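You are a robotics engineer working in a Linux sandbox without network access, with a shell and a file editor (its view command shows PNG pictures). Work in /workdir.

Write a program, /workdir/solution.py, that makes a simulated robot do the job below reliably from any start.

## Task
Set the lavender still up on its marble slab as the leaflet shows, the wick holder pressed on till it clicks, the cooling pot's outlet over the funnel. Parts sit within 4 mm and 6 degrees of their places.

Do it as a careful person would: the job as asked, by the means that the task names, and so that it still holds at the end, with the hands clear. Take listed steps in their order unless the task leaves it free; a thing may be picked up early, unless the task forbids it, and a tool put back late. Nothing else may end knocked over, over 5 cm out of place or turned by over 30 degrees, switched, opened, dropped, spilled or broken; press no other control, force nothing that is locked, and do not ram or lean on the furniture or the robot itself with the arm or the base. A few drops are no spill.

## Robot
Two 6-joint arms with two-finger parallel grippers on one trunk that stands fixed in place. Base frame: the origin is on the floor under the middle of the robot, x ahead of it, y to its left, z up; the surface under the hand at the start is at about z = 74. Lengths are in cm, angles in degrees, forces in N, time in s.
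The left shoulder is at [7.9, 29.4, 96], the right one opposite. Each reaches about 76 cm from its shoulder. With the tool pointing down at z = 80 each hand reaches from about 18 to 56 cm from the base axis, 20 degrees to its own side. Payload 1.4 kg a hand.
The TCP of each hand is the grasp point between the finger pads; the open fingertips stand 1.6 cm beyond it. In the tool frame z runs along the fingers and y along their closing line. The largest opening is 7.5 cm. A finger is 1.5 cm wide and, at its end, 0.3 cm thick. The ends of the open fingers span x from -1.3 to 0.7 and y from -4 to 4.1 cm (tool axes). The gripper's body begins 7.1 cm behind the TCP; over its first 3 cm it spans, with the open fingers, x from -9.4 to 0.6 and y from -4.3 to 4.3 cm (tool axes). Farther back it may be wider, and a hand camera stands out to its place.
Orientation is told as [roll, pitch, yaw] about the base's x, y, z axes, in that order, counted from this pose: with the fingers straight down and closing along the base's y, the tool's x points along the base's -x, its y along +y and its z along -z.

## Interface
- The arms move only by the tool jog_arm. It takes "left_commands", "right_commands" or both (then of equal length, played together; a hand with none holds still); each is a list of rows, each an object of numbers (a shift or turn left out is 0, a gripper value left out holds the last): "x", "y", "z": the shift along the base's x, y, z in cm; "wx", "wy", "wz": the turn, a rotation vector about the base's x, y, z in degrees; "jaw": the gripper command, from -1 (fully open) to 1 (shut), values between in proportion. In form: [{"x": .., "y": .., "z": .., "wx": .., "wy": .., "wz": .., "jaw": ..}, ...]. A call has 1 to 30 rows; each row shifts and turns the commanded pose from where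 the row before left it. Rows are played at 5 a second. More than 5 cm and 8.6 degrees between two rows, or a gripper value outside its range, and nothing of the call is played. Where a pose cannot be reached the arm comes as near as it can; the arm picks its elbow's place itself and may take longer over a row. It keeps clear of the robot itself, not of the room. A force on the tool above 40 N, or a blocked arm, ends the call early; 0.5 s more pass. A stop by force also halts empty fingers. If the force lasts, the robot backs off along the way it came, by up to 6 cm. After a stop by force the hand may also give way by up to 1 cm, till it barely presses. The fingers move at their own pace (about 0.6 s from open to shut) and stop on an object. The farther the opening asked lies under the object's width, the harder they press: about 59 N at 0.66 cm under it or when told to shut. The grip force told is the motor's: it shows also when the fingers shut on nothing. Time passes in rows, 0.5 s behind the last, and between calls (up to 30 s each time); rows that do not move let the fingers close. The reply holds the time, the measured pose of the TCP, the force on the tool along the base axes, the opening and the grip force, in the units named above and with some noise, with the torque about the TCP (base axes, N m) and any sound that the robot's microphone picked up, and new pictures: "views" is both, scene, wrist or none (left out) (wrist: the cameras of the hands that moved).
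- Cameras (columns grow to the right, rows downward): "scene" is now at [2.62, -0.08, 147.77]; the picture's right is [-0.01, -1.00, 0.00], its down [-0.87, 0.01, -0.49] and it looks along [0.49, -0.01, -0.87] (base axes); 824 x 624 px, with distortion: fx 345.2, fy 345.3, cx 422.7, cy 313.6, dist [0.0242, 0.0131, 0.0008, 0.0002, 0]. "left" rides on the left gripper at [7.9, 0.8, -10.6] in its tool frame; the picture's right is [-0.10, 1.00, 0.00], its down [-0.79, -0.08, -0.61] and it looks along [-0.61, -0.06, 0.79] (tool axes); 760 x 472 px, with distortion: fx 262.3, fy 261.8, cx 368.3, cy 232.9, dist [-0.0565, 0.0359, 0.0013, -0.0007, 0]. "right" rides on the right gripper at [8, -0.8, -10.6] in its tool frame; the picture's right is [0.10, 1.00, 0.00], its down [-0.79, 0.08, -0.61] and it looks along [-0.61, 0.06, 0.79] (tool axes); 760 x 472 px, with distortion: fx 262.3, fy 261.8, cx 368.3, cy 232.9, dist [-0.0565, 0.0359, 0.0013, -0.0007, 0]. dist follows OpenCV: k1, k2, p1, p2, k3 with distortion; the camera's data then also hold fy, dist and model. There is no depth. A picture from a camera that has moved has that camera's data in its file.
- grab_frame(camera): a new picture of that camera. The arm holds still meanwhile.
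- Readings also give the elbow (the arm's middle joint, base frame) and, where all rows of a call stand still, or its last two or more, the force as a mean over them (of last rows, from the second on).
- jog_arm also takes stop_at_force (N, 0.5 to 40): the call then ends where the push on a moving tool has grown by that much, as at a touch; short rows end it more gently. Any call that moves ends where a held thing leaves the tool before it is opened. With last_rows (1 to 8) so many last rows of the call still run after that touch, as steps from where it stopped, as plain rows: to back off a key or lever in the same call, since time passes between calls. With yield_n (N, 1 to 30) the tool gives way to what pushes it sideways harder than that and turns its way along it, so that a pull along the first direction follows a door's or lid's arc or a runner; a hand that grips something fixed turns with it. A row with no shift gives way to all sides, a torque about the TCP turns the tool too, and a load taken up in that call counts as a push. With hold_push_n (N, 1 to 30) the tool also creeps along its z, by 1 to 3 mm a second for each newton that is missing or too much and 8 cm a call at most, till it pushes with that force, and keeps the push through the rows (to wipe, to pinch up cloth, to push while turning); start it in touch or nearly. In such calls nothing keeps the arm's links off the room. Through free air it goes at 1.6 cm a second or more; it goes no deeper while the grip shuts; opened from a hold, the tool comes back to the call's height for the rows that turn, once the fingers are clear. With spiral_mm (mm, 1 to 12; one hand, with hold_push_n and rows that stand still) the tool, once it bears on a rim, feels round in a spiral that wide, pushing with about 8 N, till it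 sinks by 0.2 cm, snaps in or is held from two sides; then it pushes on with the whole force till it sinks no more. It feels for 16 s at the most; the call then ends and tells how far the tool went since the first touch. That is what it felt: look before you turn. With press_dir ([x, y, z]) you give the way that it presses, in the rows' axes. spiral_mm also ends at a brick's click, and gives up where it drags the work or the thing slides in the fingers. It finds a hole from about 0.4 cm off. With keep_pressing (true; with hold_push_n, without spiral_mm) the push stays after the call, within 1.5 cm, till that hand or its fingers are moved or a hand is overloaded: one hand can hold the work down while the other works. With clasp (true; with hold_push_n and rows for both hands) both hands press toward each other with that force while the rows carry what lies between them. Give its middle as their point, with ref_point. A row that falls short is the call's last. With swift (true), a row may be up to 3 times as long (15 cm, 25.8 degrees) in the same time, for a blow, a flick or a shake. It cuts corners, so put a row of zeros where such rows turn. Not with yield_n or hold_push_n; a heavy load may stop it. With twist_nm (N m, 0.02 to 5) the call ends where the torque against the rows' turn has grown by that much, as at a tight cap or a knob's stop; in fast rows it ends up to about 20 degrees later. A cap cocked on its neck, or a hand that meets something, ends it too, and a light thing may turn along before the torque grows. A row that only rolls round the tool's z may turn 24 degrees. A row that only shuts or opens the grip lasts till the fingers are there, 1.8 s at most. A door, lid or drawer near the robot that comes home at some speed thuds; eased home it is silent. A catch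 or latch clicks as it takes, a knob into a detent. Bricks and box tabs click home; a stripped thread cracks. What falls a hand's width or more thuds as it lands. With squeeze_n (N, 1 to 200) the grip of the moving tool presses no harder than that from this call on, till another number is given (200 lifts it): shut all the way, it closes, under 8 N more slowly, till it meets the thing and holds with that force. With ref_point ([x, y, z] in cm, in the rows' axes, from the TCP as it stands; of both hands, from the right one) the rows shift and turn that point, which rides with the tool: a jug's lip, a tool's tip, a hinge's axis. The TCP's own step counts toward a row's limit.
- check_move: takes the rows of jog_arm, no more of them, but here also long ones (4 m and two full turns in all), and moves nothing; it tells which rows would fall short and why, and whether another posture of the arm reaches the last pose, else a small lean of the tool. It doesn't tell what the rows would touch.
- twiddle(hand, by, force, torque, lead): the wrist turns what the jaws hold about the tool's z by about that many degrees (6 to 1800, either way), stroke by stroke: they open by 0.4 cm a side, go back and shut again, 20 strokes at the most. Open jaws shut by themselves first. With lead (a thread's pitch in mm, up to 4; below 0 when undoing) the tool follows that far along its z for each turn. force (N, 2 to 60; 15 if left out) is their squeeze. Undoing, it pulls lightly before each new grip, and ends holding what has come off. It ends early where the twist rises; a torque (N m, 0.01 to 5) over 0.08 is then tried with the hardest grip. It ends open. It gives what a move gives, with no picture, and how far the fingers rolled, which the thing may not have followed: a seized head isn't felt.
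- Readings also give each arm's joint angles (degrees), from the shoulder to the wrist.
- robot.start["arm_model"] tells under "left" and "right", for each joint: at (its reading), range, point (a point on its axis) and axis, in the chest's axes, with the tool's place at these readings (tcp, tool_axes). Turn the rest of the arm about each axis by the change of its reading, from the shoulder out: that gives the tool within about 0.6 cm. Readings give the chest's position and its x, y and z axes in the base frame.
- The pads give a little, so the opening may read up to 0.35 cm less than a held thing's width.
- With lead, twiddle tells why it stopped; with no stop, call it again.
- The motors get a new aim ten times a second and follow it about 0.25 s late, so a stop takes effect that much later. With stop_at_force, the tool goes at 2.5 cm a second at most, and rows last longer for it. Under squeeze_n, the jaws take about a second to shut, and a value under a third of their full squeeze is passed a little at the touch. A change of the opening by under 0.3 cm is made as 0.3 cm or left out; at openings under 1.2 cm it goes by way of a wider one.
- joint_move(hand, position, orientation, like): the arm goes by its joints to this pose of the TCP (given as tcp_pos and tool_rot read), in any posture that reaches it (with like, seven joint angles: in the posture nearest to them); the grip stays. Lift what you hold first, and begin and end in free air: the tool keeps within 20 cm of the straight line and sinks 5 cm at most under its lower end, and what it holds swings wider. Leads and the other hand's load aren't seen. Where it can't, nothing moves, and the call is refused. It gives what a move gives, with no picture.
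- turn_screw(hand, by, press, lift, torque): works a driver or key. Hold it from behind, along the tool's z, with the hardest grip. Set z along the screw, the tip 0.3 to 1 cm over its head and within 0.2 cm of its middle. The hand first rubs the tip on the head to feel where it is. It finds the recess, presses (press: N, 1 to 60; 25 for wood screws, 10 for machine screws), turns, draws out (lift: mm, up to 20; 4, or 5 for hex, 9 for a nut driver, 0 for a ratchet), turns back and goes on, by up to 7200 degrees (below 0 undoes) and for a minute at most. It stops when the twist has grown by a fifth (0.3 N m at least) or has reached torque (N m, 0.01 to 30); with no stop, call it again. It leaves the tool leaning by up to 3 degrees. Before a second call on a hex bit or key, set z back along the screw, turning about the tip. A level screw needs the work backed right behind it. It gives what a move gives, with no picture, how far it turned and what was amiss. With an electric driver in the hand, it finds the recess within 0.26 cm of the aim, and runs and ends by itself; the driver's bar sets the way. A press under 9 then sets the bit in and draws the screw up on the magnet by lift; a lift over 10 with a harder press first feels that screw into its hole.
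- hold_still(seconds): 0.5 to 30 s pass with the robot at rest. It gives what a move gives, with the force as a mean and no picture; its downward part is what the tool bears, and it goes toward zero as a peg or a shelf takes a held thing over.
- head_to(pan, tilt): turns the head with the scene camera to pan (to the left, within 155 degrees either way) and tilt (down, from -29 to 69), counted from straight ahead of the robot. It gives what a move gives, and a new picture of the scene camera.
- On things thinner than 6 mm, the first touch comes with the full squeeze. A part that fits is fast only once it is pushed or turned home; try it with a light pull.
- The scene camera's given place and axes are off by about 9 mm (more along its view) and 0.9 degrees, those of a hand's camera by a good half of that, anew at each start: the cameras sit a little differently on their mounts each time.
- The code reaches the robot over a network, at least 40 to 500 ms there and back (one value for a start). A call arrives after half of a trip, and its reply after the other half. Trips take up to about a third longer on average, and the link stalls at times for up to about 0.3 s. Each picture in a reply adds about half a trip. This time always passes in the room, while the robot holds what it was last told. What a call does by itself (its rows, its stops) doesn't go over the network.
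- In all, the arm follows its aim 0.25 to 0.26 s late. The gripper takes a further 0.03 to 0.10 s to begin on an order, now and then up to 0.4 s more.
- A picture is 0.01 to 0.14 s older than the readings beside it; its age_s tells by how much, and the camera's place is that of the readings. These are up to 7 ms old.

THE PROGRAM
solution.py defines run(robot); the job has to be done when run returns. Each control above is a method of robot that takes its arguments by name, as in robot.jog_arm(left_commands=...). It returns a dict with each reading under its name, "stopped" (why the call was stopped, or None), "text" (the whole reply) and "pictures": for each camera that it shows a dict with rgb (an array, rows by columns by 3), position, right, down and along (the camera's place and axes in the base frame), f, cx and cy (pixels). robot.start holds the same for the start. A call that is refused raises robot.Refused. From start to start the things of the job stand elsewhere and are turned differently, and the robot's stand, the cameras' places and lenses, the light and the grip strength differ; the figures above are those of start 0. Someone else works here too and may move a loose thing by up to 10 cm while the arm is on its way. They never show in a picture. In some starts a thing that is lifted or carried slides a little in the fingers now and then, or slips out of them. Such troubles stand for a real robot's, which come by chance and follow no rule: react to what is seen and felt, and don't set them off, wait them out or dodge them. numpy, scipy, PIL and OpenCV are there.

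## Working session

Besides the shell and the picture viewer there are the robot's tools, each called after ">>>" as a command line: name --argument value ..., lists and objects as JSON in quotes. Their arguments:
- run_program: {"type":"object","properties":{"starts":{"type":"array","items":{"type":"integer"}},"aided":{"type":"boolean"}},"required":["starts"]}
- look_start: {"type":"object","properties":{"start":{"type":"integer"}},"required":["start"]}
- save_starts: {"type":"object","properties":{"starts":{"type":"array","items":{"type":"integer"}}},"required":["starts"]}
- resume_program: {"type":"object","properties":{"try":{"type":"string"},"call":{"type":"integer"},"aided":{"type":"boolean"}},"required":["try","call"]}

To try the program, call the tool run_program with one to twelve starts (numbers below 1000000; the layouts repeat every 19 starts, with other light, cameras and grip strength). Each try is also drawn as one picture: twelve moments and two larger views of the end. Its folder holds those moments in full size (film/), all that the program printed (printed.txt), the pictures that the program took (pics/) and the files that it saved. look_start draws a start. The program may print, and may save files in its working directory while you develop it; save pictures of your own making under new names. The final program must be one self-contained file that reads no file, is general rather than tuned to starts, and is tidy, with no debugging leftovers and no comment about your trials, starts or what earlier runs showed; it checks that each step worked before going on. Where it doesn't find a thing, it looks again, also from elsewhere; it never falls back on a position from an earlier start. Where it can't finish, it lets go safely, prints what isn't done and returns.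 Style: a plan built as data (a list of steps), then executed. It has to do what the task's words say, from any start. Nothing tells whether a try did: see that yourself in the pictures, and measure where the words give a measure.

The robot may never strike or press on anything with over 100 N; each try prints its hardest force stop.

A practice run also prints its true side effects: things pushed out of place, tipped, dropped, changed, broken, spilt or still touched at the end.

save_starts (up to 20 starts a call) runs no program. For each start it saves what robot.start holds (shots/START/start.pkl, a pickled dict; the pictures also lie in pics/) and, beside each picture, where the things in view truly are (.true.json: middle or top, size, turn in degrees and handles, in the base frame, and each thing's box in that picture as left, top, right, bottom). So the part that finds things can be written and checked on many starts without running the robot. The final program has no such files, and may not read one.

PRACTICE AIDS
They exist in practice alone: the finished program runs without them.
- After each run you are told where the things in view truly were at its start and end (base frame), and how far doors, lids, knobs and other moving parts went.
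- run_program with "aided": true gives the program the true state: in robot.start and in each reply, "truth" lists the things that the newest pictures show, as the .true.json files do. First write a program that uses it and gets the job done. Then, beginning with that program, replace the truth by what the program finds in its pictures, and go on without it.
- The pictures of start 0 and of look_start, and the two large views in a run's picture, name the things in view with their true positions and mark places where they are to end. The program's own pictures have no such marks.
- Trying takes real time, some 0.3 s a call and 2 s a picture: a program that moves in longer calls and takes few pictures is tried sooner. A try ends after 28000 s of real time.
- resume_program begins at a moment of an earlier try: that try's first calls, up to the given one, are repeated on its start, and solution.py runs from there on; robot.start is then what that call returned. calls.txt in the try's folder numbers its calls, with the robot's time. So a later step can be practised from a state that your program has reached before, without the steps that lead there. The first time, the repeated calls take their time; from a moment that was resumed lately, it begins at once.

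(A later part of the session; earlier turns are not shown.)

```bash
cd /workdir/dev; cat src/80_job.py
```

```text
# ------------------------------------------------------------------------------------ the job

# Tool poses from which the left hand surveys its side of the table: x, y, z, azimuth, pitch.
VANTAGES = [(38, 26, 101, -20, 10), (49, 40, 97, 35, 30), (43, 6, 99, -55, 35), (33, 22, 95, 25, -10)]
# The spaces that the arms keep out of as long as the slab or the leaflet has not been seen.
UNSEEN = {"slab": Part("table", [Block("table", (26, -60, TABLE), (90, 60, TABLE + 13))]),
          "leaflet": Part("table", [Block("table", (60, -45, TABLE), (90, 45, TABLE + 30))])}
# How far from the middle of its seat a part is lowered, try after try.
SEEKING = 0.22 * np.array([(0, 0, 0), (0, 0, 0), (-1, 0, 0), (1, 0, 0), (0, 1, 0), (0, -1, 0)])
SHOVED = spreads((1.0, 1.0, 0), (0, 0, 3))
JOSTLED = spreads(0.2, 1)
SETTLED = spreads(0.3, (5, 5, 2))
UPSET = spreads((0.7, 0.7, 0.25), (5, 5, 0))
# The forces of one press after another, and how each swells and ebbs from row to row.
PRESSES = (19, 25, 31, 37)
SWELL = np.r_[np.linspace(0.1, 1, 10), 1, 1, np.linspace(0.8, 0, 5)]
PATIENCE = 12


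class Job:
    """Works through the plan with both arms, one at a time."""

    def __init__(self, robot, plan):
        self.robot, self.plan, self.scene, self.random = robot, plan, Scene(), np.random.default_rng(0)
        self.arms = {hand: Arm(robot, self.scene, hand) for hand in SIDES}
        self.done, self.doubtful, self.transfer = [], set(), None
        self.lost, self.losses = {}, Counter()

    # Moving about.

    def held(self, arm):
        return next((name for name in self.scene.things if self.scene.carriers[name] == arm.hand), None)

    def room(self, arm, opening):
        held = self.held(arm)
        load = apply(self.scene.frames[held], KIT[held].skin) if held else np.zeros((0, 3))
        things = self.scene.placed(held) + [(UNSEEN[name], np.eye(4)) for name in self.scene.missing if name in UNSEEN]
        return Room(self.scene, arm.hand, things, opening, load, self.arms[OTHER[arm.hand]].joints)

    def go(self, arm, posture, opening=None, look=False):
        """Takes an arm, with what it holds, to a posture along a free route."""
        if not self.held(arm):
            arm.catch_up()
        route = self.room(arm, max(arm.opening, opening or 0)).route(arm.joints, posture, self.random)
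        arm.travel(*route, opening=opening, look=look)

    def park(self, arm):
        if abs(arm.joints - PARKED[arm.hand]).max() > 4:
            self.go(arm, PARKED[arm.hand])

    # Looking.

    def is_gone(self, name, found):
        """Whether a thing that ought to be in plain view is not there."""
        return found and found.outline.share > 0.6 and found.quality < 0.15 and self.scene.presence(name, found) < 0.2

    def lose(self, name, touched=False):
        """Forgets where a part is. One that was touched, or was lost before, may have fallen."""
        self.losses[name] += 1 + touched
        self.lost[name] = self.scene.frame(name)
        self.done = [step for step in self.done if step.part != name or step.clicks]
        for each in ("pipe", "pipe rest") if name in ("pipe", "pipe rest") else (name,):
            if each == name or not (self.scene.carriers[each] or each in self.built or is_fallen(self.scene.frame(each))):
                self.scene.lose(each)

    @property
    def built(self):
        return {name for step in self.done for name in (step.part, step.onto)}

    def study(self, arm, name, mishap=None):
        """Learns from the picture that came with the arm's last move; returns the named part's fit."""
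        camera = arm.hand + " camera"
        fits = self.scene.see(self.scene.view(camera, arm.reply["pictures"][arm.hand]), camera, name, mishap)
        for other in fits.keys() - self.built - {name, self.held(arm)}:
            if self.is_gone(other, fits[other]):
                self.lose(other)
        return fits.get(name)

    def sight(self, arm, name, mishap=None, touched=False):
        """Studies the last picture, which has to show the named part unless that is hidden."""
        found = self.study(arm, name, mishap)
        if found and found.quality < 0.2:
            self.lose(name, touched)
            raise Trouble(f"the {name} is not where it should be")

    def watch(self, arm, tilt=2.5):
        """Studies the last picture for how the held part lies in the fingers."""
        name, step = self.held(arm), self.transfer.step
        if not self.grips(arm):
            raise Trouble(f"the {name} has slipped out")
        twists = bool(KIT[name].period)
        self.scene.doubt(name, self.scene.slip(name, 0.1, 0.035, 0.5, 0.3, 2 * twists))
        self.study(arm, name, self.scene.slip(name, 0.5, (0.2, 0.1, 0.2), 9, tilt, 9 * twists))
        if step.onto in self.scene.missing:
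            raise Trouble(f"the {step.onto} has been moved")

    def search(self, camera, picture):
        """Looks all over a picture for the missing parts that stand on the table; returns the view."""
        scene, view = self.scene, self.scene.view(camera, picture)
        if scene.missing:
            known = {name: scene.frame(name) for name in scene.things}
            for name, frame in survey(view, scene.missing, known).items():
                scene.add(name, frame)
        scene.see(view, camera)
        return view

    def search_from_head(self):
        """Forgets the things that the head sees to be gone, and looks for all that are missing."""
        for arm in self.arms.values():
            self.park(arm)
        picture = self.robot.head_to(pan=0, tilt=57)["pictures"]["scene"]
        if "head" not in self.scene.frames:
            self.scene.put("head", View(picture).eye, spreads((0.7, 0.7, 0.9), 0.7))
        view = self.scene.view("head", picture)
        for name in [step.part for step in reversed(self.plan)]:
            if name in self.scene.things and self.is_gone(name, self.scene.try_fit(view, "head", name, JOSTLED)):
                self.lose(name, touched=name in self.built)
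        return self.search("head", picture)

    def peer(self, arm, tool):
        """The picture that an open hand takes at a pose; None if it has no room there."""
        self.park(self.arms[OTHER[arm.hand]])
        with suppress(Trouble):
            posture = arm.posture(tool)
            if self.room(arm, WIDEST).gaps(posture[None])[1].min() > TRAVEL_GAP:
                self.go(arm, posture, WIDEST, look=True)
                return arm.reply["pictures"][arm.hand]
        return None

    def tour(self):
        """Takes each hand to its vantages, and yields it with the pictures that it takes there."""
        for (hand, side), (x, y, z, azimuth, pitch) in product(SIDES.items(), VANTAGES):
            if picture := self.peer(self.arms[hand], pose((x, y * side, z), aim(float(azimuth * side), float(pitch)))):
                yield hand, picture

    def close_views(self, spot, distance):
        """Yields views of a spot from the handiest places, each from a new side."""
        sights = []
        for hand, tool, sight in lookouts(self.scene, spot, distance):
            if all(sight @ other < 0.82 for other in sights) and (picture := self.peer(self.arms[hand], tool)):
                sights.append(sight)
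                view = self.scene.view(hand + " camera", picture)
                self.scene.see(view, hand + " camera")
                yield view

    def leads(self, name, last, overview):
        """Yields the spots at which a lost part may be, the likeliest first."""
        yield from likely_spots(overview, name, last, self.scene.placed())[:12]
        yield apply(last, KIT[name].mark)[0]
        if "slab" in self.scene.things:
            yield from apply(self.scene.frame("slab"), np.array([(-10, 0, 2), (0, 0, 2), (10, 0, 2)]))
        for hand, picture in self.tour():
            yield from likely_spots(self.scene.view(hand + " camera", picture), name, last, self.scene.placed())[:1]

    def track_down(self, name, last, overview):
        """Looks closely at one spot after another, till it is plain where and how a lost part rests."""
        scene, tried, hunches = self.scene, [], [last, self.scene.frame(name)]
        scene.lose(name)
        for spot in self.leads(name, last, overview):
            if any(norm((spot - other)[:2]) < 4.5 for other in tried):
                continue
            tried.append(spot)
            views = list(islice(self.close_views(spot, 5.5 + 1.2 * KIT[name].radius), 2))
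            score, frame = recognise(views, name, spot, scene.placed(), hunches) if views else (0, None)
            if score > RECOGNISED:
                if frame[2, 3] < TABLE + 0.4 and lean(frame) < 7:
                    scene.add(name, standing((*frame[:2, 3], TABLE), heading(frame[:3, 0])))
                else:
                    scene.add(name, frame, spreads((0.6, 0.6, 0.2), 3))
                for view in views:
                    if name in scene.unsure:
                        scene.check_yaw(view, name)
                return

    def find(self, needed):
        """Looks for the missing parts with the head, and then for the lost and needed ones with the hands."""
        if set(self.scene.missing) - {"leaflet"}:
            overview = self.search_from_head()
            for name, last in list(self.lost.items()):
                if name not in LARGE and (self.losses[name] > 1 or name in self.scene.missing):
                    self.track_down(name, last, overview)
                if name in self.scene.things or name not in needed:
                    del self.lost[name]
        pictures = self.tour()
        while needed.intersection(self.scene.missing) and (seen := next(pictures, None)):
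            self.search(seen[0] + " camera", seen[1])
        for name in needed.intersection(self.scene.missing):
            self.lost.setdefault(name, standing((45, 0, TABLE)))
            raise Trouble(f"the {name} is nowhere to be seen")

    def check_tip(self, name):
        """Looks at a part from up to three sides, till it is plain which way its tip points."""
        views = islice(self.close_views(apply(self.scene.frame(name), KIT[name].mark)[0], 14), 3)
        while KIT[name].tip and name in self.scene.unsure and next(views, None):
            pass

    def get_to_know(self):
        """Finds the parts, and the errors of each arm from how the table looks to its camera."""
        for arm in self.arms.values():
            self.scene.see_fingers(arm.hand, self.robot.start["pictures"][arm.hand])
        self.search_from_head()
        for hand, picture in self.tour():
            self.scene.see_fingers(hand, picture)
            self.search(hand + " camera", picture)

    # Taking and giving.

    def grips(self, arm):
        return arm.opening > self.transfer.grip.width / 2.5

    def pick(self, arm):
        """Lines the open hand up with the part by sight, grips it and lifts it."""
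        transfer, scene = self.transfer, self.scene
        name, grip = transfer.step.part, transfer.grip
        part, planned = KIT[name], scene.frame(name)

        def tool(lift):
            return drawn_back(scene.frame(name) @ transfer.tool, lift, transfer.axial)

        scene.tried.append((arm.hand, tool(0)))
        self.park(self.arms[OTHER[arm.hand]])
        self.go(arm, arm.posture(tool(transfer.rise)), grip.opening, look=True)
        scene.doubt(name, SHOVED)
        self.sight(arm, name)
        cost = self.room(arm, grip.opening).awkwardness(tool(0)[None], (0, 1.5, transfer.rise), 0.1, transfer.axial)
        if np.isinf(cost).any() or norm(apply(scene.frame(name), part.skin) - apply(planned, part.skin)).max() > 1.2:
            raise Trouble(f"the {name} stands elsewhere than it seemed")
        arm.glide(tool(transfer.rise - 1), tool(0.7), look=True)
        self.sight(arm, name, SHOVED)
        arm.glide(tool(0), stride=0.5)
        arm.trim(tool(0), PAD, np.array([1, 1.2, 0.8, 3, 3, 3]), 0.17, tries=3)
        arm.set_opening(0, squeeze_n=grip.squeeze)
        if not (self.grips(arm) and -0.5 < arm.opening - grip.width < 0.35):
            self.lose(name, touched=True)
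            raise Trouble(f"the fingers did not close on the {name} as they should")
        scene.gripped(name, arm.hand, grip)
        self.doubtful.discard(name)
        arm.bear(part.weight, apply(scene.frames[name], part.middle)[0], doubt=0.25)
        arm.glide(raised(arm.tool, 1.2), raised(arm.tool, transfer.rise), look=True)
        self.watch(arm, tilt=6)

    def carry(self, arm):
        """Takes the held part to above its seat; if it has shifted in the fingers on the way, plans anew."""
        step = self.transfer.step
        for _ in range(3):
            landing = Landing(arm, self.transfer)
            if np.isinf(landing.cost):
                raise Trouble(f"the {step.part} hangs so that it can't be put in its place")
            planned = landing.tool(0)
            self.go(arm, arm.posture(landing.tool(step.approach)), look=True)
            self.watch(arm)
            if norm(motion_between(planned, landing.tool(0)) * (1, 1, 1, 15, 15, 15)) < 1.3:
                break
        return landing

    def lower(self, arm, landing, aside):
        """Lines the held part up just above its seat and lowers it; tells whether it went in."""
        step = landing.step
        arm.glide(landing.tool(step.approach - 0.7), landing.tool(step.depth + 0.6), look=True)
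        arm.bear(arm.load, arm.load_point)
        self.watch(arm)
        landing.poise(aside)
        landing.sink()
        arm.look()
        self.watch(arm)
        return self.press(arm, landing) if step.clicks else landing.height < step.entered

    def press(self, arm, landing):
        """Presses the held part down and eases off again, harder each time, till it clicks."""
        resting, home, load = arm.joints, raised(arm.tool, -landing.height), arm.load
        for force in PRESSES:
            with suppress(Trouble):
                if not arm.clicked:
                    arm.push(resting, 3 + (force - 3) * SWELL, landing.foot)
        arm.bear(load)
        arm.follow(np.array([arm.posture(home) if arm.clicked else resting] * 2))
        return arm.clicked

    def place(self, arm):
        """Puts the held part into its seat, lets it go and looks at it.

        Where it doesn't go in, what it is to stand on may sit askew; then that step is done over.
        """
        landing = self.carry(arm)
        onto = landing.step.onto
        below = next((step for step in self.done if step.part == onto), None)
        for aside in SEEKING:
            if self.lower(arm, landing, aside):
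                self.release(arm)
                return self.sight(arm, landing.name, SETTLED, touched=True)
            arm.glide(raised(arm.tool, landing.step.approach - 0.7 - landing.height), look=True)
            found = self.study(arm, onto, UPSET) if below else None
            if found and self.is_gone(onto, found):
                self.lose(onto, touched=True)
            if below and not self.is_done(below):
                break
        if below:
            self.done.remove(below)
            self.doubtful.add(onto)
        raise Trouble(f"the {landing.name} does not go into its seat")

    def release(self, arm):
        """Lets the held part rest in its seat, opens and draws the hand up."""
        step = self.transfer.step
        self.scene.seated(step, seat(self.scene, step))
        if arm.load > 0.5:
            arm.push(arm.joints, np.linspace(-arm.load, 0, 4)[1:], arm.load_point)
        arm.bear(0)
        arm.set_opening(self.transfer.grip.opening)
        arm.glide(drawn_back(arm.tool, self.transfer.rise, self.transfer.axial), look=True)

    # Mishaps.

    def lift(self, arm, height):
        """Lifts a hand by a height, or as far as it easily goes."""
        lifts = [raised(arm.tool, share * height) for share in (1, 0.7, 0.45, 0.25, 0.12)]
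        for tool in islice((tool for tool in lifts if joint_room(self.scene.posture(arm.hand, tool)) > 2), 1):
            arm.glide(tool)

    def withdraw(self, arm):
        """Opens a hand and lifts it; what it held has to be looked for."""
        if self.held(arm):
            self.lose(self.held(arm), touched=True)
        arm.bear(0)
        arm.set_opening(max(arm.opening, self.transfer.grip.opening))
        self.lift(arm, 11)

    def set_down(self, arm):
        """Puts the held part on a free place, from where it can be gripped anew."""
        stops = [stop for lying in (False, True) for stop in islice(stopovers(self.scene, self.held(arm), self.random, lying), 30)]
        landings = [Landing(arm, replace(self.transfer, step=stop)) for stop in stops]
        best = min(landings, key=lambda landing: landing.cost + 5 * bool(landing.step.lie), default=None)
        if not best or np.isinf(best.cost):
            return self.shed(arm)
        self.transfer = best.transfer
        self.place(arm)

    def shed(self, arm):
        """Lets the held part go just above a free place on the table, as upright as the arm can hold it there."""
        name, room = self.held(arm), self.room(arm, WIDEST)
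        axes = aim(*np.meshgrid(np.arange(0, 360, 45.0), np.arange(-15, 55, 15.0))).reshape(-1, 3, 3)
        lowest = (np.vstack([room.load, FINGERTIP]) @ axes[:, 2].T).min(0)
        spots = self.random.uniform((33, -35, TABLE + 0.6), (58, 35, TABLE + 0.6), (60, 1, 3))
        tools = pose(spots - np.outer(lowest, UP), axes).reshape(-1, 4, 4)
        held = tools @ self.scene.frames[name]
        middles = apply(held, KIT[name].middle)[:, 0]
        gaps = np.min([part.distance(local(frame, middles)) for part, frame in room.things], axis=0) - KIT[name].radius
        costs = room.awkwardness(tools, (0, 6)) + 0.1 * lean(held) + 2 * np.maximum(4 - gaps, 0)
        if np.isinf(costs.min()):
            raise Trouble(f"there is no room for the {name}")
        tool = tools[costs.argmin()]
        self.go(arm, arm.posture(raised(tool, 6)))
        arm.glide(raised(tool, -0.3), stride=0.8)
        self.withdraw(arm)

    def recover(self):
        """Leaves the working hand empty and in free air."""
        arm = self.arms[self.transfer.hand]
        if not (self.held(arm) and self.grips(arm)):
            self.withdraw(arm)
        elif self.transfer.step.clicks and arm.clicked:
            self.release(arm)
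        else:
            self.lift(arm, 1.5)
            self.set_down(arm) if self.transfer.step in self.plan else self.shed(arm)
        self.transfer = None

    def leave(self):
        """Puts down what is still held and takes the hands away."""
        for _ in range(4):
            with suppress(Trouble):
                if self.transfer:
                    self.recover()
                for arm in self.arms.values():
                    self.park(arm)

    # The plan.

    def is_done(self, step):
        """Whether a part has clicked home or, for the others, sits upright in the middle of its seat."""
        if step.clicks:
            return any(arm.clicked for arm in self.arms.values())
        if {step.part, step.onto} - set(self.scene.things) or self.scene.carriers[step.part] or step.part in self.doubtful:
            return False
        frame, goal, part = self.scene.frame(step.part), seat(self.scene, step), KIT[step.part]
        turn = wrapped(heading(frame[:3, 0]) - heading(goal[:3, 0]), part.period or 1)
        off = apply(frame, part.feet) - apply(goal, part.feet)
        return norm(off[:, :2]).max() < 0.38 and abs(off[:, 2]).max() < 0.35 and max(lean(frame), abs(turn)) < 4.5

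    @property
    def to_do(self):
        return [step for step in self.plan if step not in self.done]

    def attempt(self, step):
        """Takes the part of a step to its seat or a stopover, from wherever it is by now."""
        if self.transfer:
            self.recover()
        if not self.is_done(step):
            self.find({step.part, step.onto})
            self.check_tip(step.part)
        if step != self.to_do[0]:
            return
        if not self.is_done(step):
            self.transfer = next_transfer(self.scene, step, self.random)
            if not self.transfer:
                self.lose(step.part)
                raise Trouble(f"no arm can take the {step.part} to its place")
            self.pick(self.arms[self.transfer.hand])
            self.place(self.arms[self.transfer.hand])
            self.transfer = None
        if self.is_done(step):
            self.done.append(step)
            for arm in self.arms.values():
                arm.clicked = False

    def carry_out(self):
        """Does the steps in their order, and goes on to the next only when one is seen to be done."""
        attempts = Counter()
        while self.to_do:
            step = self.to_do[0]
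            attempts[step] += 1
            if attempts[step] > PATIENCE:
                raise Trouble(f"the {step.part} does not get to its place")
            try:
                self.attempt(step)
                if not self.to_do:
                    self.search_from_head()
            except Trouble as trouble:
                print(f"Trouble with the {step.part}: {trouble}.")


def run(robot):
    job = Job(robot, PLAN)
    try:
        job.get_to_know()
        job.carry_out()
    except (Trouble, robot.Refused, np.linalg.LinAlgError) as trouble:
        print(f"Stopped: {trouble}.")
        job.leave()
    undone = [f"{step.part} onto {step.onto}" for step in job.to_do]
    print("Not done: " + ", ".join(undone) + "." if undone else "The still is set up.")
```

```bash
cd /workdir/dev; cat src/50_belief.py src/55_scene.py src/60_control.py
```

```text
# ------------------------------------------------------------------------------------- belief

# An arm's errors: joint offsets, flex under its weight, backlash, base shift, and the slack that is left.
OFFSETS, FLEX, BACKLASH, BASE, SLACK = slice(0, 6), slice(6, 12), slice(12, 18), slice(18, 21), slice(21, 27)
SLACK_SPREAD = spreads(0.15, 0.3)
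ARM_SPREAD = block_diag(np.diag(np.r_[[2.2] * 6, 0.01, 0.15, 0.15, 0.4, 0.4, 0.4, [0.12] * 6, 0.2, 0.2, 0.3] ** 2),
                        SLACK_SPREAD)


class Belief:
    """A Kalman filter over the errors of both arms and the poses of cameras and things.

    A camera or thing either stands in the room or rides with a hand; its pose and its errors
    are then kept in that hand's tool frame.
    """

    def __init__(self):
        self.covariance, self.slots = np.zeros((0, 0)), {}
        self.errors, self.postures, self.frames, self.carriers = {}, {}, {}, {}
        for hand in SIDES:
            self.errors[hand] = np.zeros(len(ARM_SPREAD))
            self.postures[hand] = STRAIGHT_AHEAD, np.zeros(6)
            self.open(hand, ARM_SPREAD)
            self.put(hand + " camera", MOUNTS[hand], spreads((0.35, 0.35, 0.45), 0.35), hand)

    def open(self, name, spread):
        """Starts the errors of something afresh."""
        if name not in self.slots:
            self.slots[name] = slice(len(self.covariance), len(self.covariance) + len(spread))
            self.covariance = np.pad(self.covariance, (0, len(spread)))
        slot = self.slots[name]
        self.covariance[slot], self.covariance[:, slot] = 0, 0
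        self.covariance[slot, slot] = spread

    def put(self, name, frame, spread, carrier=None):
        self.frames[name], self.carriers[name] = frame, carrier
        self.open(name, spread)

    def doubt(self, name, spread):
        self.covariance[self.slots[name], self.slots[name]] += spread

    def moved(self, hand, joints, sense):
        """Takes a new reading of an arm; its slack is forgotten as the posture changes."""
        kept = np.exp(-norm(joints - self.postures[hand][0]) / 25)
        self.postures[hand] = joints, sense
        slot = np.arange(len(self.covariance))[self.slots[hand]][SLACK]
        self.errors[hand][SLACK] *= kept
        self.covariance[slot] *= kept
        self.covariance[:, slot] *= kept
        self.covariance[np.ix_(slot, slot)] += (1 - kept ** 2) * SLACK_SPREAD

    def bias(self, hand, joints):
        """By how much the joints truly stand off their readings."""
        errors = self.errors[hand]
        return errors[OFFSETS] + errors[FLEX] * LINKAGES[hand].weight_moments(joints)

    def tool(self, hand, joints):
        """The true pose of a tool at these readings."""
        errors, sense = self.errors[hand], self.postures[hand][1]
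        tool = LINKAGES[hand].tool(joints + self.bias(hand, joints) + errors[BACKLASH] * sense)
        return nudged(tool, errors[SLACK] + np.r_[errors[BASE], 0, 0, 0])

    def posture(self, hand, tool):
        """The readings at which a tool truly has this pose; NaN where there are none."""
        linkage = LINKAGES[hand]
        joints = linkage.solve(tool) - self.bias(hand, self.postures[hand][0])
        for _ in range(3):
            if np.isfinite(joints).all():
                joints = joints + np.linalg.solve(linkage.jacobian(joints + self.bias(hand, joints), tool[:3, 3]),
                                                  motion_between(self.tool(hand, joints), tool))
        return joints

    def locate(self, name):
        """The pose of something in the room, and how it depends on the filter's errors."""
        slopes = np.zeros((6, len(self.covariance)))
        if name in SIDES:
            (joints, sense), linkage = self.postures[name], LINKAGES[name]
            tool = self.tool(name, joints)
            turning = linkage.jacobian(joints + self.bias(name, joints), tool[:3, 3])
            slopes[:, self.slots[name]] = np.c_[turning, turning * linkage.weight_moments(joints), turning * sense,
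                                                np.eye(6, 3), np.eye(6)]
            return tool, slopes
        base = np.eye(4)
        if self.carriers[name]:
            base, slopes = self.locate(self.carriers[name])
            slopes = carried(base[:3, :3] @ self.frames[name][:3, 3]) @ slopes
        slopes[:, self.slots[name]] = block_diag(base[:3, :3], base[:3, :3])
        return base @ self.frames[name], slopes

    def frame(self, name):
        return self.locate(name)[0]

    def against(self, name, other):
        """The pose of something, and how the errors move it as seen from something else."""
        (frame, slopes), (base, base_slopes) = self.locate(name), self.locate(other)
        return frame, slopes - carried(frame[:3, 3] - base[:3, 3]) @ base_slopes

    def hand_over(self, name, carrier):
        """Lets a thing ride with a hand from now on, or stand in the room."""
        frame, slopes = self.against(name, carrier) if carrier else self.locate(name)
        back = np.linalg.inv(self.frame(carrier)) if carrier else np.eye(4)
        change = np.eye(len(self.covariance))
        change[self.slots[name]] = block_diag(back[:3, :3], back[:3, :3]) @ slopes
        self.covariance = change @ self.covariance @ change.T
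        self.frames[name], self.carriers[name] = back @ frame, carrier

    def learn(self, slopes, information, vector):
        """Takes in evidence, in information form, about the quantities slopes @ errors."""
        shared = self.covariance @ slopes.T
        gain = shared @ np.linalg.inv(np.eye(len(slopes)) + information @ slopes @ shared)
        self.covariance -= gain @ information @ shared.T
        self.covariance = (self.covariance + self.covariance.T) / 2
        correction = gain @ vector
        for name, slot in self.slots.items():
            if name in SIDES:
                self.errors[name] += correction[slot]
            else:
                self.frames[name] = nudged(self.frames[name], correction[slot])

    def tie(self, name, other, frame, spread):
        """Takes in that a thing has this pose and is fixed to another, within a spread."""
        now, slopes = self.against(name, other) if other else self.locate(name)
        information = np.linalg.inv(spread)
        self.learn(slopes, information, information @ motion_between(now, frame))


class Scene(Belief):
    """The belief, fed with pictures.

    It also keeps the scores of the yaws that are still `unsure`, and the hands and tool poses `tried` for gripping.
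    """

    def __init__(self):
        super().__init__()
        self.openings = dict.fromkeys(SIDES, WIDEST)
        self.things, self.unsure, self.tried = [], {}, []

    @property
    def missing(self):
        return [name for name in KIT if name not in self.things]

    def placed(self, *left_out):
        """The known things with their poses, as obstacles or as what blocks a view."""
        return [(KIT[name], self.frame(name)) for name in self.things if name not in left_out]

    def arm_spheres(self, hand):
        joints = self.postures[hand][0]
        return LINKAGES[hand].spheres(joints + self.bias(hand, joints), self.openings[hand])

    def view(self, camera, picture):
        """A picture with its camera's likely pose, and with the robot's own body masked."""
        view = View(picture)
        view.eye = self.frame(camera)
        for hand in SIDES:
            if camera == hand + " camera":
                view.mask_fingers(self.frame(hand), self.openings[hand])
            else:
                view.mask_spheres(*self.arm_spheres(hand))
        return view

    def take(self, found, name, camera):
        frame, slopes = self.against(name, camera)
        self.learn(slopes, *found.evidence(frame))

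    def see_fingers(self, hand, picture):
        camera, view = hand + " camera", View(picture)
        view.eye = self.frame(camera)
        view.tones = np.minimum(view.tones, np.percentile(view.tones[380:470, 300:440], 60) + 0.14)
        tool, slopes = self.against(hand, camera)
        found = fit(view, Fingers, tool, slopes @ self.covariance @ slopes.T)
        if found and found.quality > 0.4:
            self.take(found, hand, camera)
        return found

    def add(self, name, frame, spread=None):
        """Notes a part that was found standing on the table or, given a spread, in any pose."""
        if spread is None:
            spread = spreads((1.5, 1.5, 0.033), (0.1, 0.1, 4 if KIT[name].period else 0.1))
        self.put(name, frame, spread)
        self.things.append(name)
        if name in FINS:
            self.unsure[name] = 0.0

    def lose(self, name):
        """Forgets a thing that is no longer where it was."""
        self.carriers[name] = None
        self.unsure.pop(name, None)
        self.things = [other for other in self.things if other != name]

    def slip(self, name, sink, shift, swing, tilt, twist):
        """The spread of a held part that may sink, shift, swing about the closing line, tilt, and twist about the upright."""
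        spread, up = spreads(shift, (tilt, swing, tilt)), self.frame(self.carriers[name])[2, :3]
        spread[:3, :3] += sink ** 2 * np.outer(up, up)
        spread[3:, 3:] += np.radians(twist) ** 2 * np.outer(up, up)
        lever = carried(self.frames[name][:3, 3] - PAD)
        return lever @ spread @ lever.T

    def gripped(self, name, hand, grip):
        """Notes that the fingers have closed on a part, which they may have turned to suit their pads."""
        self.hand_over(name, hand)
        tilt = 2.0 if grip.beside else 0.8
        self.doubt(name, self.slip(name, 0, (0.1, 0.2, 0.1), tilt, tilt, 6 * bool(KIT[name].period)))

    def seated(self, step, goal):
        """Notes that a part was let go in its seat, where it rights itself."""
        self.hand_over(step.part, None)
        if step.lie:
            return self.doubt(step.part, ROUGHLY)
        off = abs(self.frame(step.part) - goal)[:3, 3]
        self.doubt(step.part, spreads(off + (0.1, 0.1, 0.15), (2, 2, 3 * bool(KIT[step.part].period))))
        yaw, play = heading((goal if step.also else self.frame(step.part))[:3, 0]), 0.15 if step.onto else 5
        self.tie(step.part, step.onto, standing(goal[:3, 3], yaw), spreads((play, play, 0.05), (0.5, 0.5, 0.7 if step.also else 10)))

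    def try_fit(self, view, camera, name, doubt=np.zeros((6, 6))):
        """Fits one thing to a view; `doubt` widens the spread of its pose for this fit."""
        view.eye = self.frame(camera)
        frame, slopes = self.against(name, camera)
        own = slopes[:, self.slots[name]]
        spread = slopes @ self.covariance @ slopes.T + own @ doubt @ own.T
        return fit(view, KIT[name], frame, spread, self.placed(name))

    def presence(self, name, found):
        """How plainly a thing shows where it was fitted, by its edges and its colours."""
        return found.quality + 0.4 * paint_score(found.outline.view, KIT[name], found.frame, 2, self.placed(name)).max()

    def check_yaw(self, view, name):
        """Adds up what the views show of a nearly round part's yaw, and turns it to suit, till that is plain."""
        scores = self.unsure.pop(name) + fin_scores(view, name, self.frame(name), self.placed(name))
        best = scores.argmax()
        if abs(wrapped(2 * best, KIT[name].period)) > 10:
            self.frames[name] = self.frames[name] @ standing((0, 0, 0), 2.0 * best)
            spin = np.r_[0, 0, 0, np.radians(5) * self.frames[name][:3, 2]]
            self.doubt(name, np.outer(spin, spin))
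            scores = np.roll(scores, -best)
        if scores.max() < max(scores[9:-8].max(), 0) + 0.7:
            self.unsure[name] = scores

    def see(self, view, camera, main=None, mishap=None):
        """Fits all things in a view, the plainest first and the `main` one last, and returns their fits.

        A mishap may have upset the main thing within that spread; this is believed only if it fits far better.
        """
        fits = {}
        sizes = {name: KIT[name].radius / norm(apply(self.frame(name), KIT[name].middle)[0] - view.eye[:3, 3])
                 for name in self.things if name != "leaflet" or camera == "head"}
        for name in sorted(sizes, key=lambda name: (name == main, -sizes[name])):
            if sizes[name] * view.focal[0] < 7 and camera != "head":
                continue
            found = self.try_fit(view, camera, name)
            if found and name == main and mishap is not None:
                upset = self.try_fit(view, camera, name, mishap)
                if upset and upset.quality > max(found.quality + (0.08 if KIT[name].period else 0.15), 0.25):
                    self.doubt(name, mishap)
                    found = upset
            if found:
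                fits[name] = found
                if found.quality > (0.22 if name == main else 0.3) and found.surprise < 30:
                    self.take(found, name, camera)
        view.eye = self.frame(camera)
        for name in fits.keys() & self.unsure.keys():
            if fits[name].quality > 0.25:
                self.check_yaw(view, name)
        return fits


# -------------------------------------------------------------------------------- arm control

# Degrees by which each joint trails its command, and how that grows with the N m that it bears.
FRICTION_LAG = np.array([0.365, 0.4, 0.6, 1.05, 1.01, 0.79])
LAG_PER_MOMENT = np.array([0, 0.135, 0.079, 0.13, 0, 0])
SAG_PER_MOMENT = np.array([0, -0.029, -0.04, -0.025, 0, 0])
STICTION = np.array([0.12, 0.06, 0.18, 0.1, 0.09, 0.06])
# The share of its last shortfall by which a joint falls short again when it goes on the same way.
PERSISTENCE = np.array([0.3, 0.55, 0.2, 0, 0, 0.2])
STIFFNESS = np.radians([80, 80, 80, 10, 10, 10])
JITTER = np.array([0.125, 0.096, 0.165, 0.112, 0.177, 0.104])
COMMAND_NOISE = spreads(0.07, 0.13)
ROW_KEYS = ("x", "y", "z", "wx", "wy", "wz")


class Arm:
    """Drives one arm to joint readings, leading each joint by the lag of its friction and its load."""

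    def __init__(self, robot, scene, hand):
        self.robot, self.scene, self.hand, self.linkage = robot, scene, hand, LINKAGES[hand]
        self.sense, self.short, self.lag, self.clicked = np.zeros(6), np.zeros(6), FRICTION_LAG, False
        self.read(robot.start)
        self.command = self.joints
        self.bear(0)

    @property
    def tool(self):
        return self.scene.frame(self.hand)

    def bear(self, load, point=PAD, doubt=0.0):
        """Sets the weight in N that hangs on a point of the tool; below 0, the tool presses down.

        While there is doubt about it, it is learned from how far the moves fall short.
        """
        self.load, self.load_point, self.load_variance = load, point, doubt ** 2

    def give(self, joints):
        """The degrees by which each joint has to be led for each newton of load."""
        point = apply(self.linkage.tool(joints), self.load_point)[0]
        return np.degrees(self.linkage.jacobian(joints, point)[2]) / 100 / STIFFNESS

    def read(self, reply):
        axes = Rotation.from_euler("xyz", reply[self.hand + "_tool_rot"], degrees=True).as_matrix()
        self.joints = self.linkage.solve(pose(reply[self.hand + "_tcp_pos"], axes @ POINTING_DOWN))
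        self.reply, self.opening = reply, reply[self.hand + "_gripper_width"]
        self.clicked |= any(sound in str(reply.get("heard")) for sound in ("snap", "click"))
        self.scene.moved(self.hand, self.joints, self.sense)
        self.scene.openings[self.hand] = self.opening

    def jog(self, rows, **options):
        self.read(self.robot.jog_arm(**{self.hand + "_commands": rows}, **options))
        if self.reply["stopped"]:
            self.command = self.joints
            raise Trouble(self.reply["stopped"])
        if "out of reach" in self.reply["text"]:
            reply = self.reply
            self.catch_up()
            self.reply = reply

    def catch_up(self):
        """Gives the last command anew: a row that falls short changes it, and so does a stop of either arm."""
        tool = self.linkage.tool(self.command)
        turn = Rotation.from_matrix(tool[:3, :3] @ POINTING_DOWN).as_euler("xyz", degrees=True)
        with suppress(self.robot.Refused):
            self.read(self.robot.joint_move(hand=self.hand, position=tool[:3, 3].tolist(), orientation=turn.tolist(),
                                            like=np.insert(self.command, 2, 0).tolist()))

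    def look(self):
        self.jog([{"z": 0.0}], views="wrist")

    def set_opening(self, opening, **options):
        self.jog([{"jaw": jaw_for(opening)}], **options)

    def lead(self, posture, moving=True):
        """The command that brings the joints to a posture."""
        moments, bent = self.linkage.weight_moments(posture), self.load * self.give(posture)
        lag = self.lag + LAG_PER_MOMENT * abs(moments - bent * STIFFNESS)
        lead = SAG_PER_MOMENT * moments + bent + self.sense * lag * np.where(moving, 1, 0.25)
        return np.clip(posture + lead, JOINT_LOW, JOINT_HIGH)

    def play(self, commands, opening=None, look=False):
        """Plays one row for each command, comes to rest and, if asked, takes a picture."""
        tools, rows = self.linkage.tool(np.array([self.command, *commands])), []
        for start, end in zip(tools, tools[1:]):
            motion = motion_between(start, end) * np.repeat([1, np.degrees(1)], 3)
            count = int(max(norm(motion[:3]) / 4.9, norm(motion[3:]) / 8.4)) + 1
            rows += [dict(zip(ROW_KEYS, map(float, motion / count))) for _ in range(count)]
        rows += [{"z": 0.0}] * (1 + look)
        if opening is not None:
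            rows[0]["jaw"] = jaw_for(opening)
        self.command = commands[-1]
        for begin in range(0, len(rows), 30):
            self.jog(rows[begin:begin + 30], **({"views": "wrist"} if look and begin + 30 >= len(rows) else {}))

    def push(self, posture, forces, point):
        """Presses straight down with a point of the tool, one force a row, on what it rests on in that posture."""
        commands = []
        for force in forces:
            self.bear(-force, point)
            commands.append(self.lead(posture))
        self.play(commands)

    def follow(self, postures, **options):
        """Goes through postures, one a row, and learns the load from how far the joints fall short."""
        moving = abs(postures - self.joints).max(0) > 0.04
        commands, last = [], self.joints
        for posture in postures:
            self.sense = np.clip(self.sense + (posture - last) / 0.05, -1, 1)
            commands.append(self.lead(posture, moving))
            last = posture
        self.play(commands, **options)
        self.short, give = np.clip((last - self.joints) * self.sense * moving, -0.25, 0.6), self.give(last)
        gain = self.load_variance * give * moving * (abs(self.sense) == 1) / (2 * JITTER) ** 2
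        self.load += gain @ (last - self.joints) / (1 + gain @ give)
        self.load_variance /= 1 + gain @ give

    def travel(self, waypoints, speed, **options):
        """Goes through postures in free air, easing into and out of each, and learns the joints' lag."""
        postures = []
        for start, end in zip(waypoints, waypoints[1:]):
            tools = self.linkage.tool(np.linspace(start, end, 9))
            turn = Rotation.from_matrix(tools[1:, :3, :3] @ tools[:-1, :3, :3].swapaxes(1, 2)).magnitude()
            steps = np.maximum(norm(np.diff(tools[:, :3, 3], axis=0)) / 4.4, np.degrees(turn) / 7.6)
            along = np.r_[0, np.cumsum(np.maximum(steps, abs(end - start).max() / 80) + 1e-9)] / speed
            strides = np.r_[0.5, np.ones(max(int(np.ceil(along[-1] - 1.4)), 0)), 0.65, 0.25]
            shares = np.interp(np.cumsum(strides) / strides.sum() * along[-1], along, np.linspace(0, 1, 9))
            postures += list(start + shares[:, None] * (end - start))
        self.follow(np.array(postures), **options)
        self.lag = self.lag + 0.12 * (abs(end - start) > 2) * np.clip((end - self.joints) * self.sense, -0.5, 0.5)

    def posture(self, tool):
        joints = self.scene.posture(self.hand, tool)
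        if joint_room(joints) < 0:
            raise Trouble(f"out of the {self.hand} arm's reach")
        return joints

    def glide(self, *tools, stride=1.3, **options):
        """Moves the tool along straight lines through poses, `stride` cm a row at most."""
        postures, start = [], self.linkage.tool(self.joints)
        for tool in tools:
            motion = motion_between(start, self.linkage.tool(self.posture(tool)))
            count = int(max(norm(motion[:3]) / stride, np.degrees(norm(motion[3:])) / 5)) + 1
            postures += [self.linkage.solve(nudged(start, motion * (k + 1) / count)) for k in range(count)]
            start = nudged(start, motion)
        postures.insert(-1, 0.7 * postures[-1] + 0.3 * ([self.joints] + postures)[-2])
        self.follow(np.array(postures), **options)

    def trim(self, tool, point, weights, tolerance, tries=4):
        """Brings a point that rides with the tool to its goal, moving as few joints as will do.

        Each joint that moves adds its own jitter. Returns the weighted error that is left.
        """
        for attempt in range(tries + 1):
            now = self.tool @ pose(point)
            error = motion_between(now, tool @ pose(point)) * weights
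            if norm(error) < tolerance or attempt == tries:
                break
            used = np.array(list(product((0, 1), repeat=6)))
            slopes = self.linkage.jacobian(self.joints, now[:3, 3]) * weights[:, None] * used[:, None]
            steps = np.linalg.pinv(slopes) @ error * used
            inverse = np.linalg.inv(self.linkage.jacobian(self.joints, self.tool[:3, 3]))
            noise = np.diag(JITTER ** 2) + inverse @ COMMAND_NOISE @ inverse.T
            risk = norm(error - np.einsum("nab,nb->na", slopes, steps)) ** 2 + np.einsum("nab,bc,nac->n", slopes, noise, slopes)
            risk += (0.012 * norm(steps) ** 2) ** 2
            if risk.argmin() == 0:
                break
            step = steps[risk.argmin()]
            step -= self.scene.errors[self.hand][BACKLASH] * (np.sign(step) - self.sense) * (step != 0)
            step += np.sign(step) * (STICTION + PERSISTENCE * self.short * (step * self.sense > 0))
            self.follow(self.joints + np.array([[0.6], [1]]) * step)
        return norm(error)


def jaw_for(opening):
    return float(np.clip(1 - 2 * opening / WIDEST, -1, 1))
```

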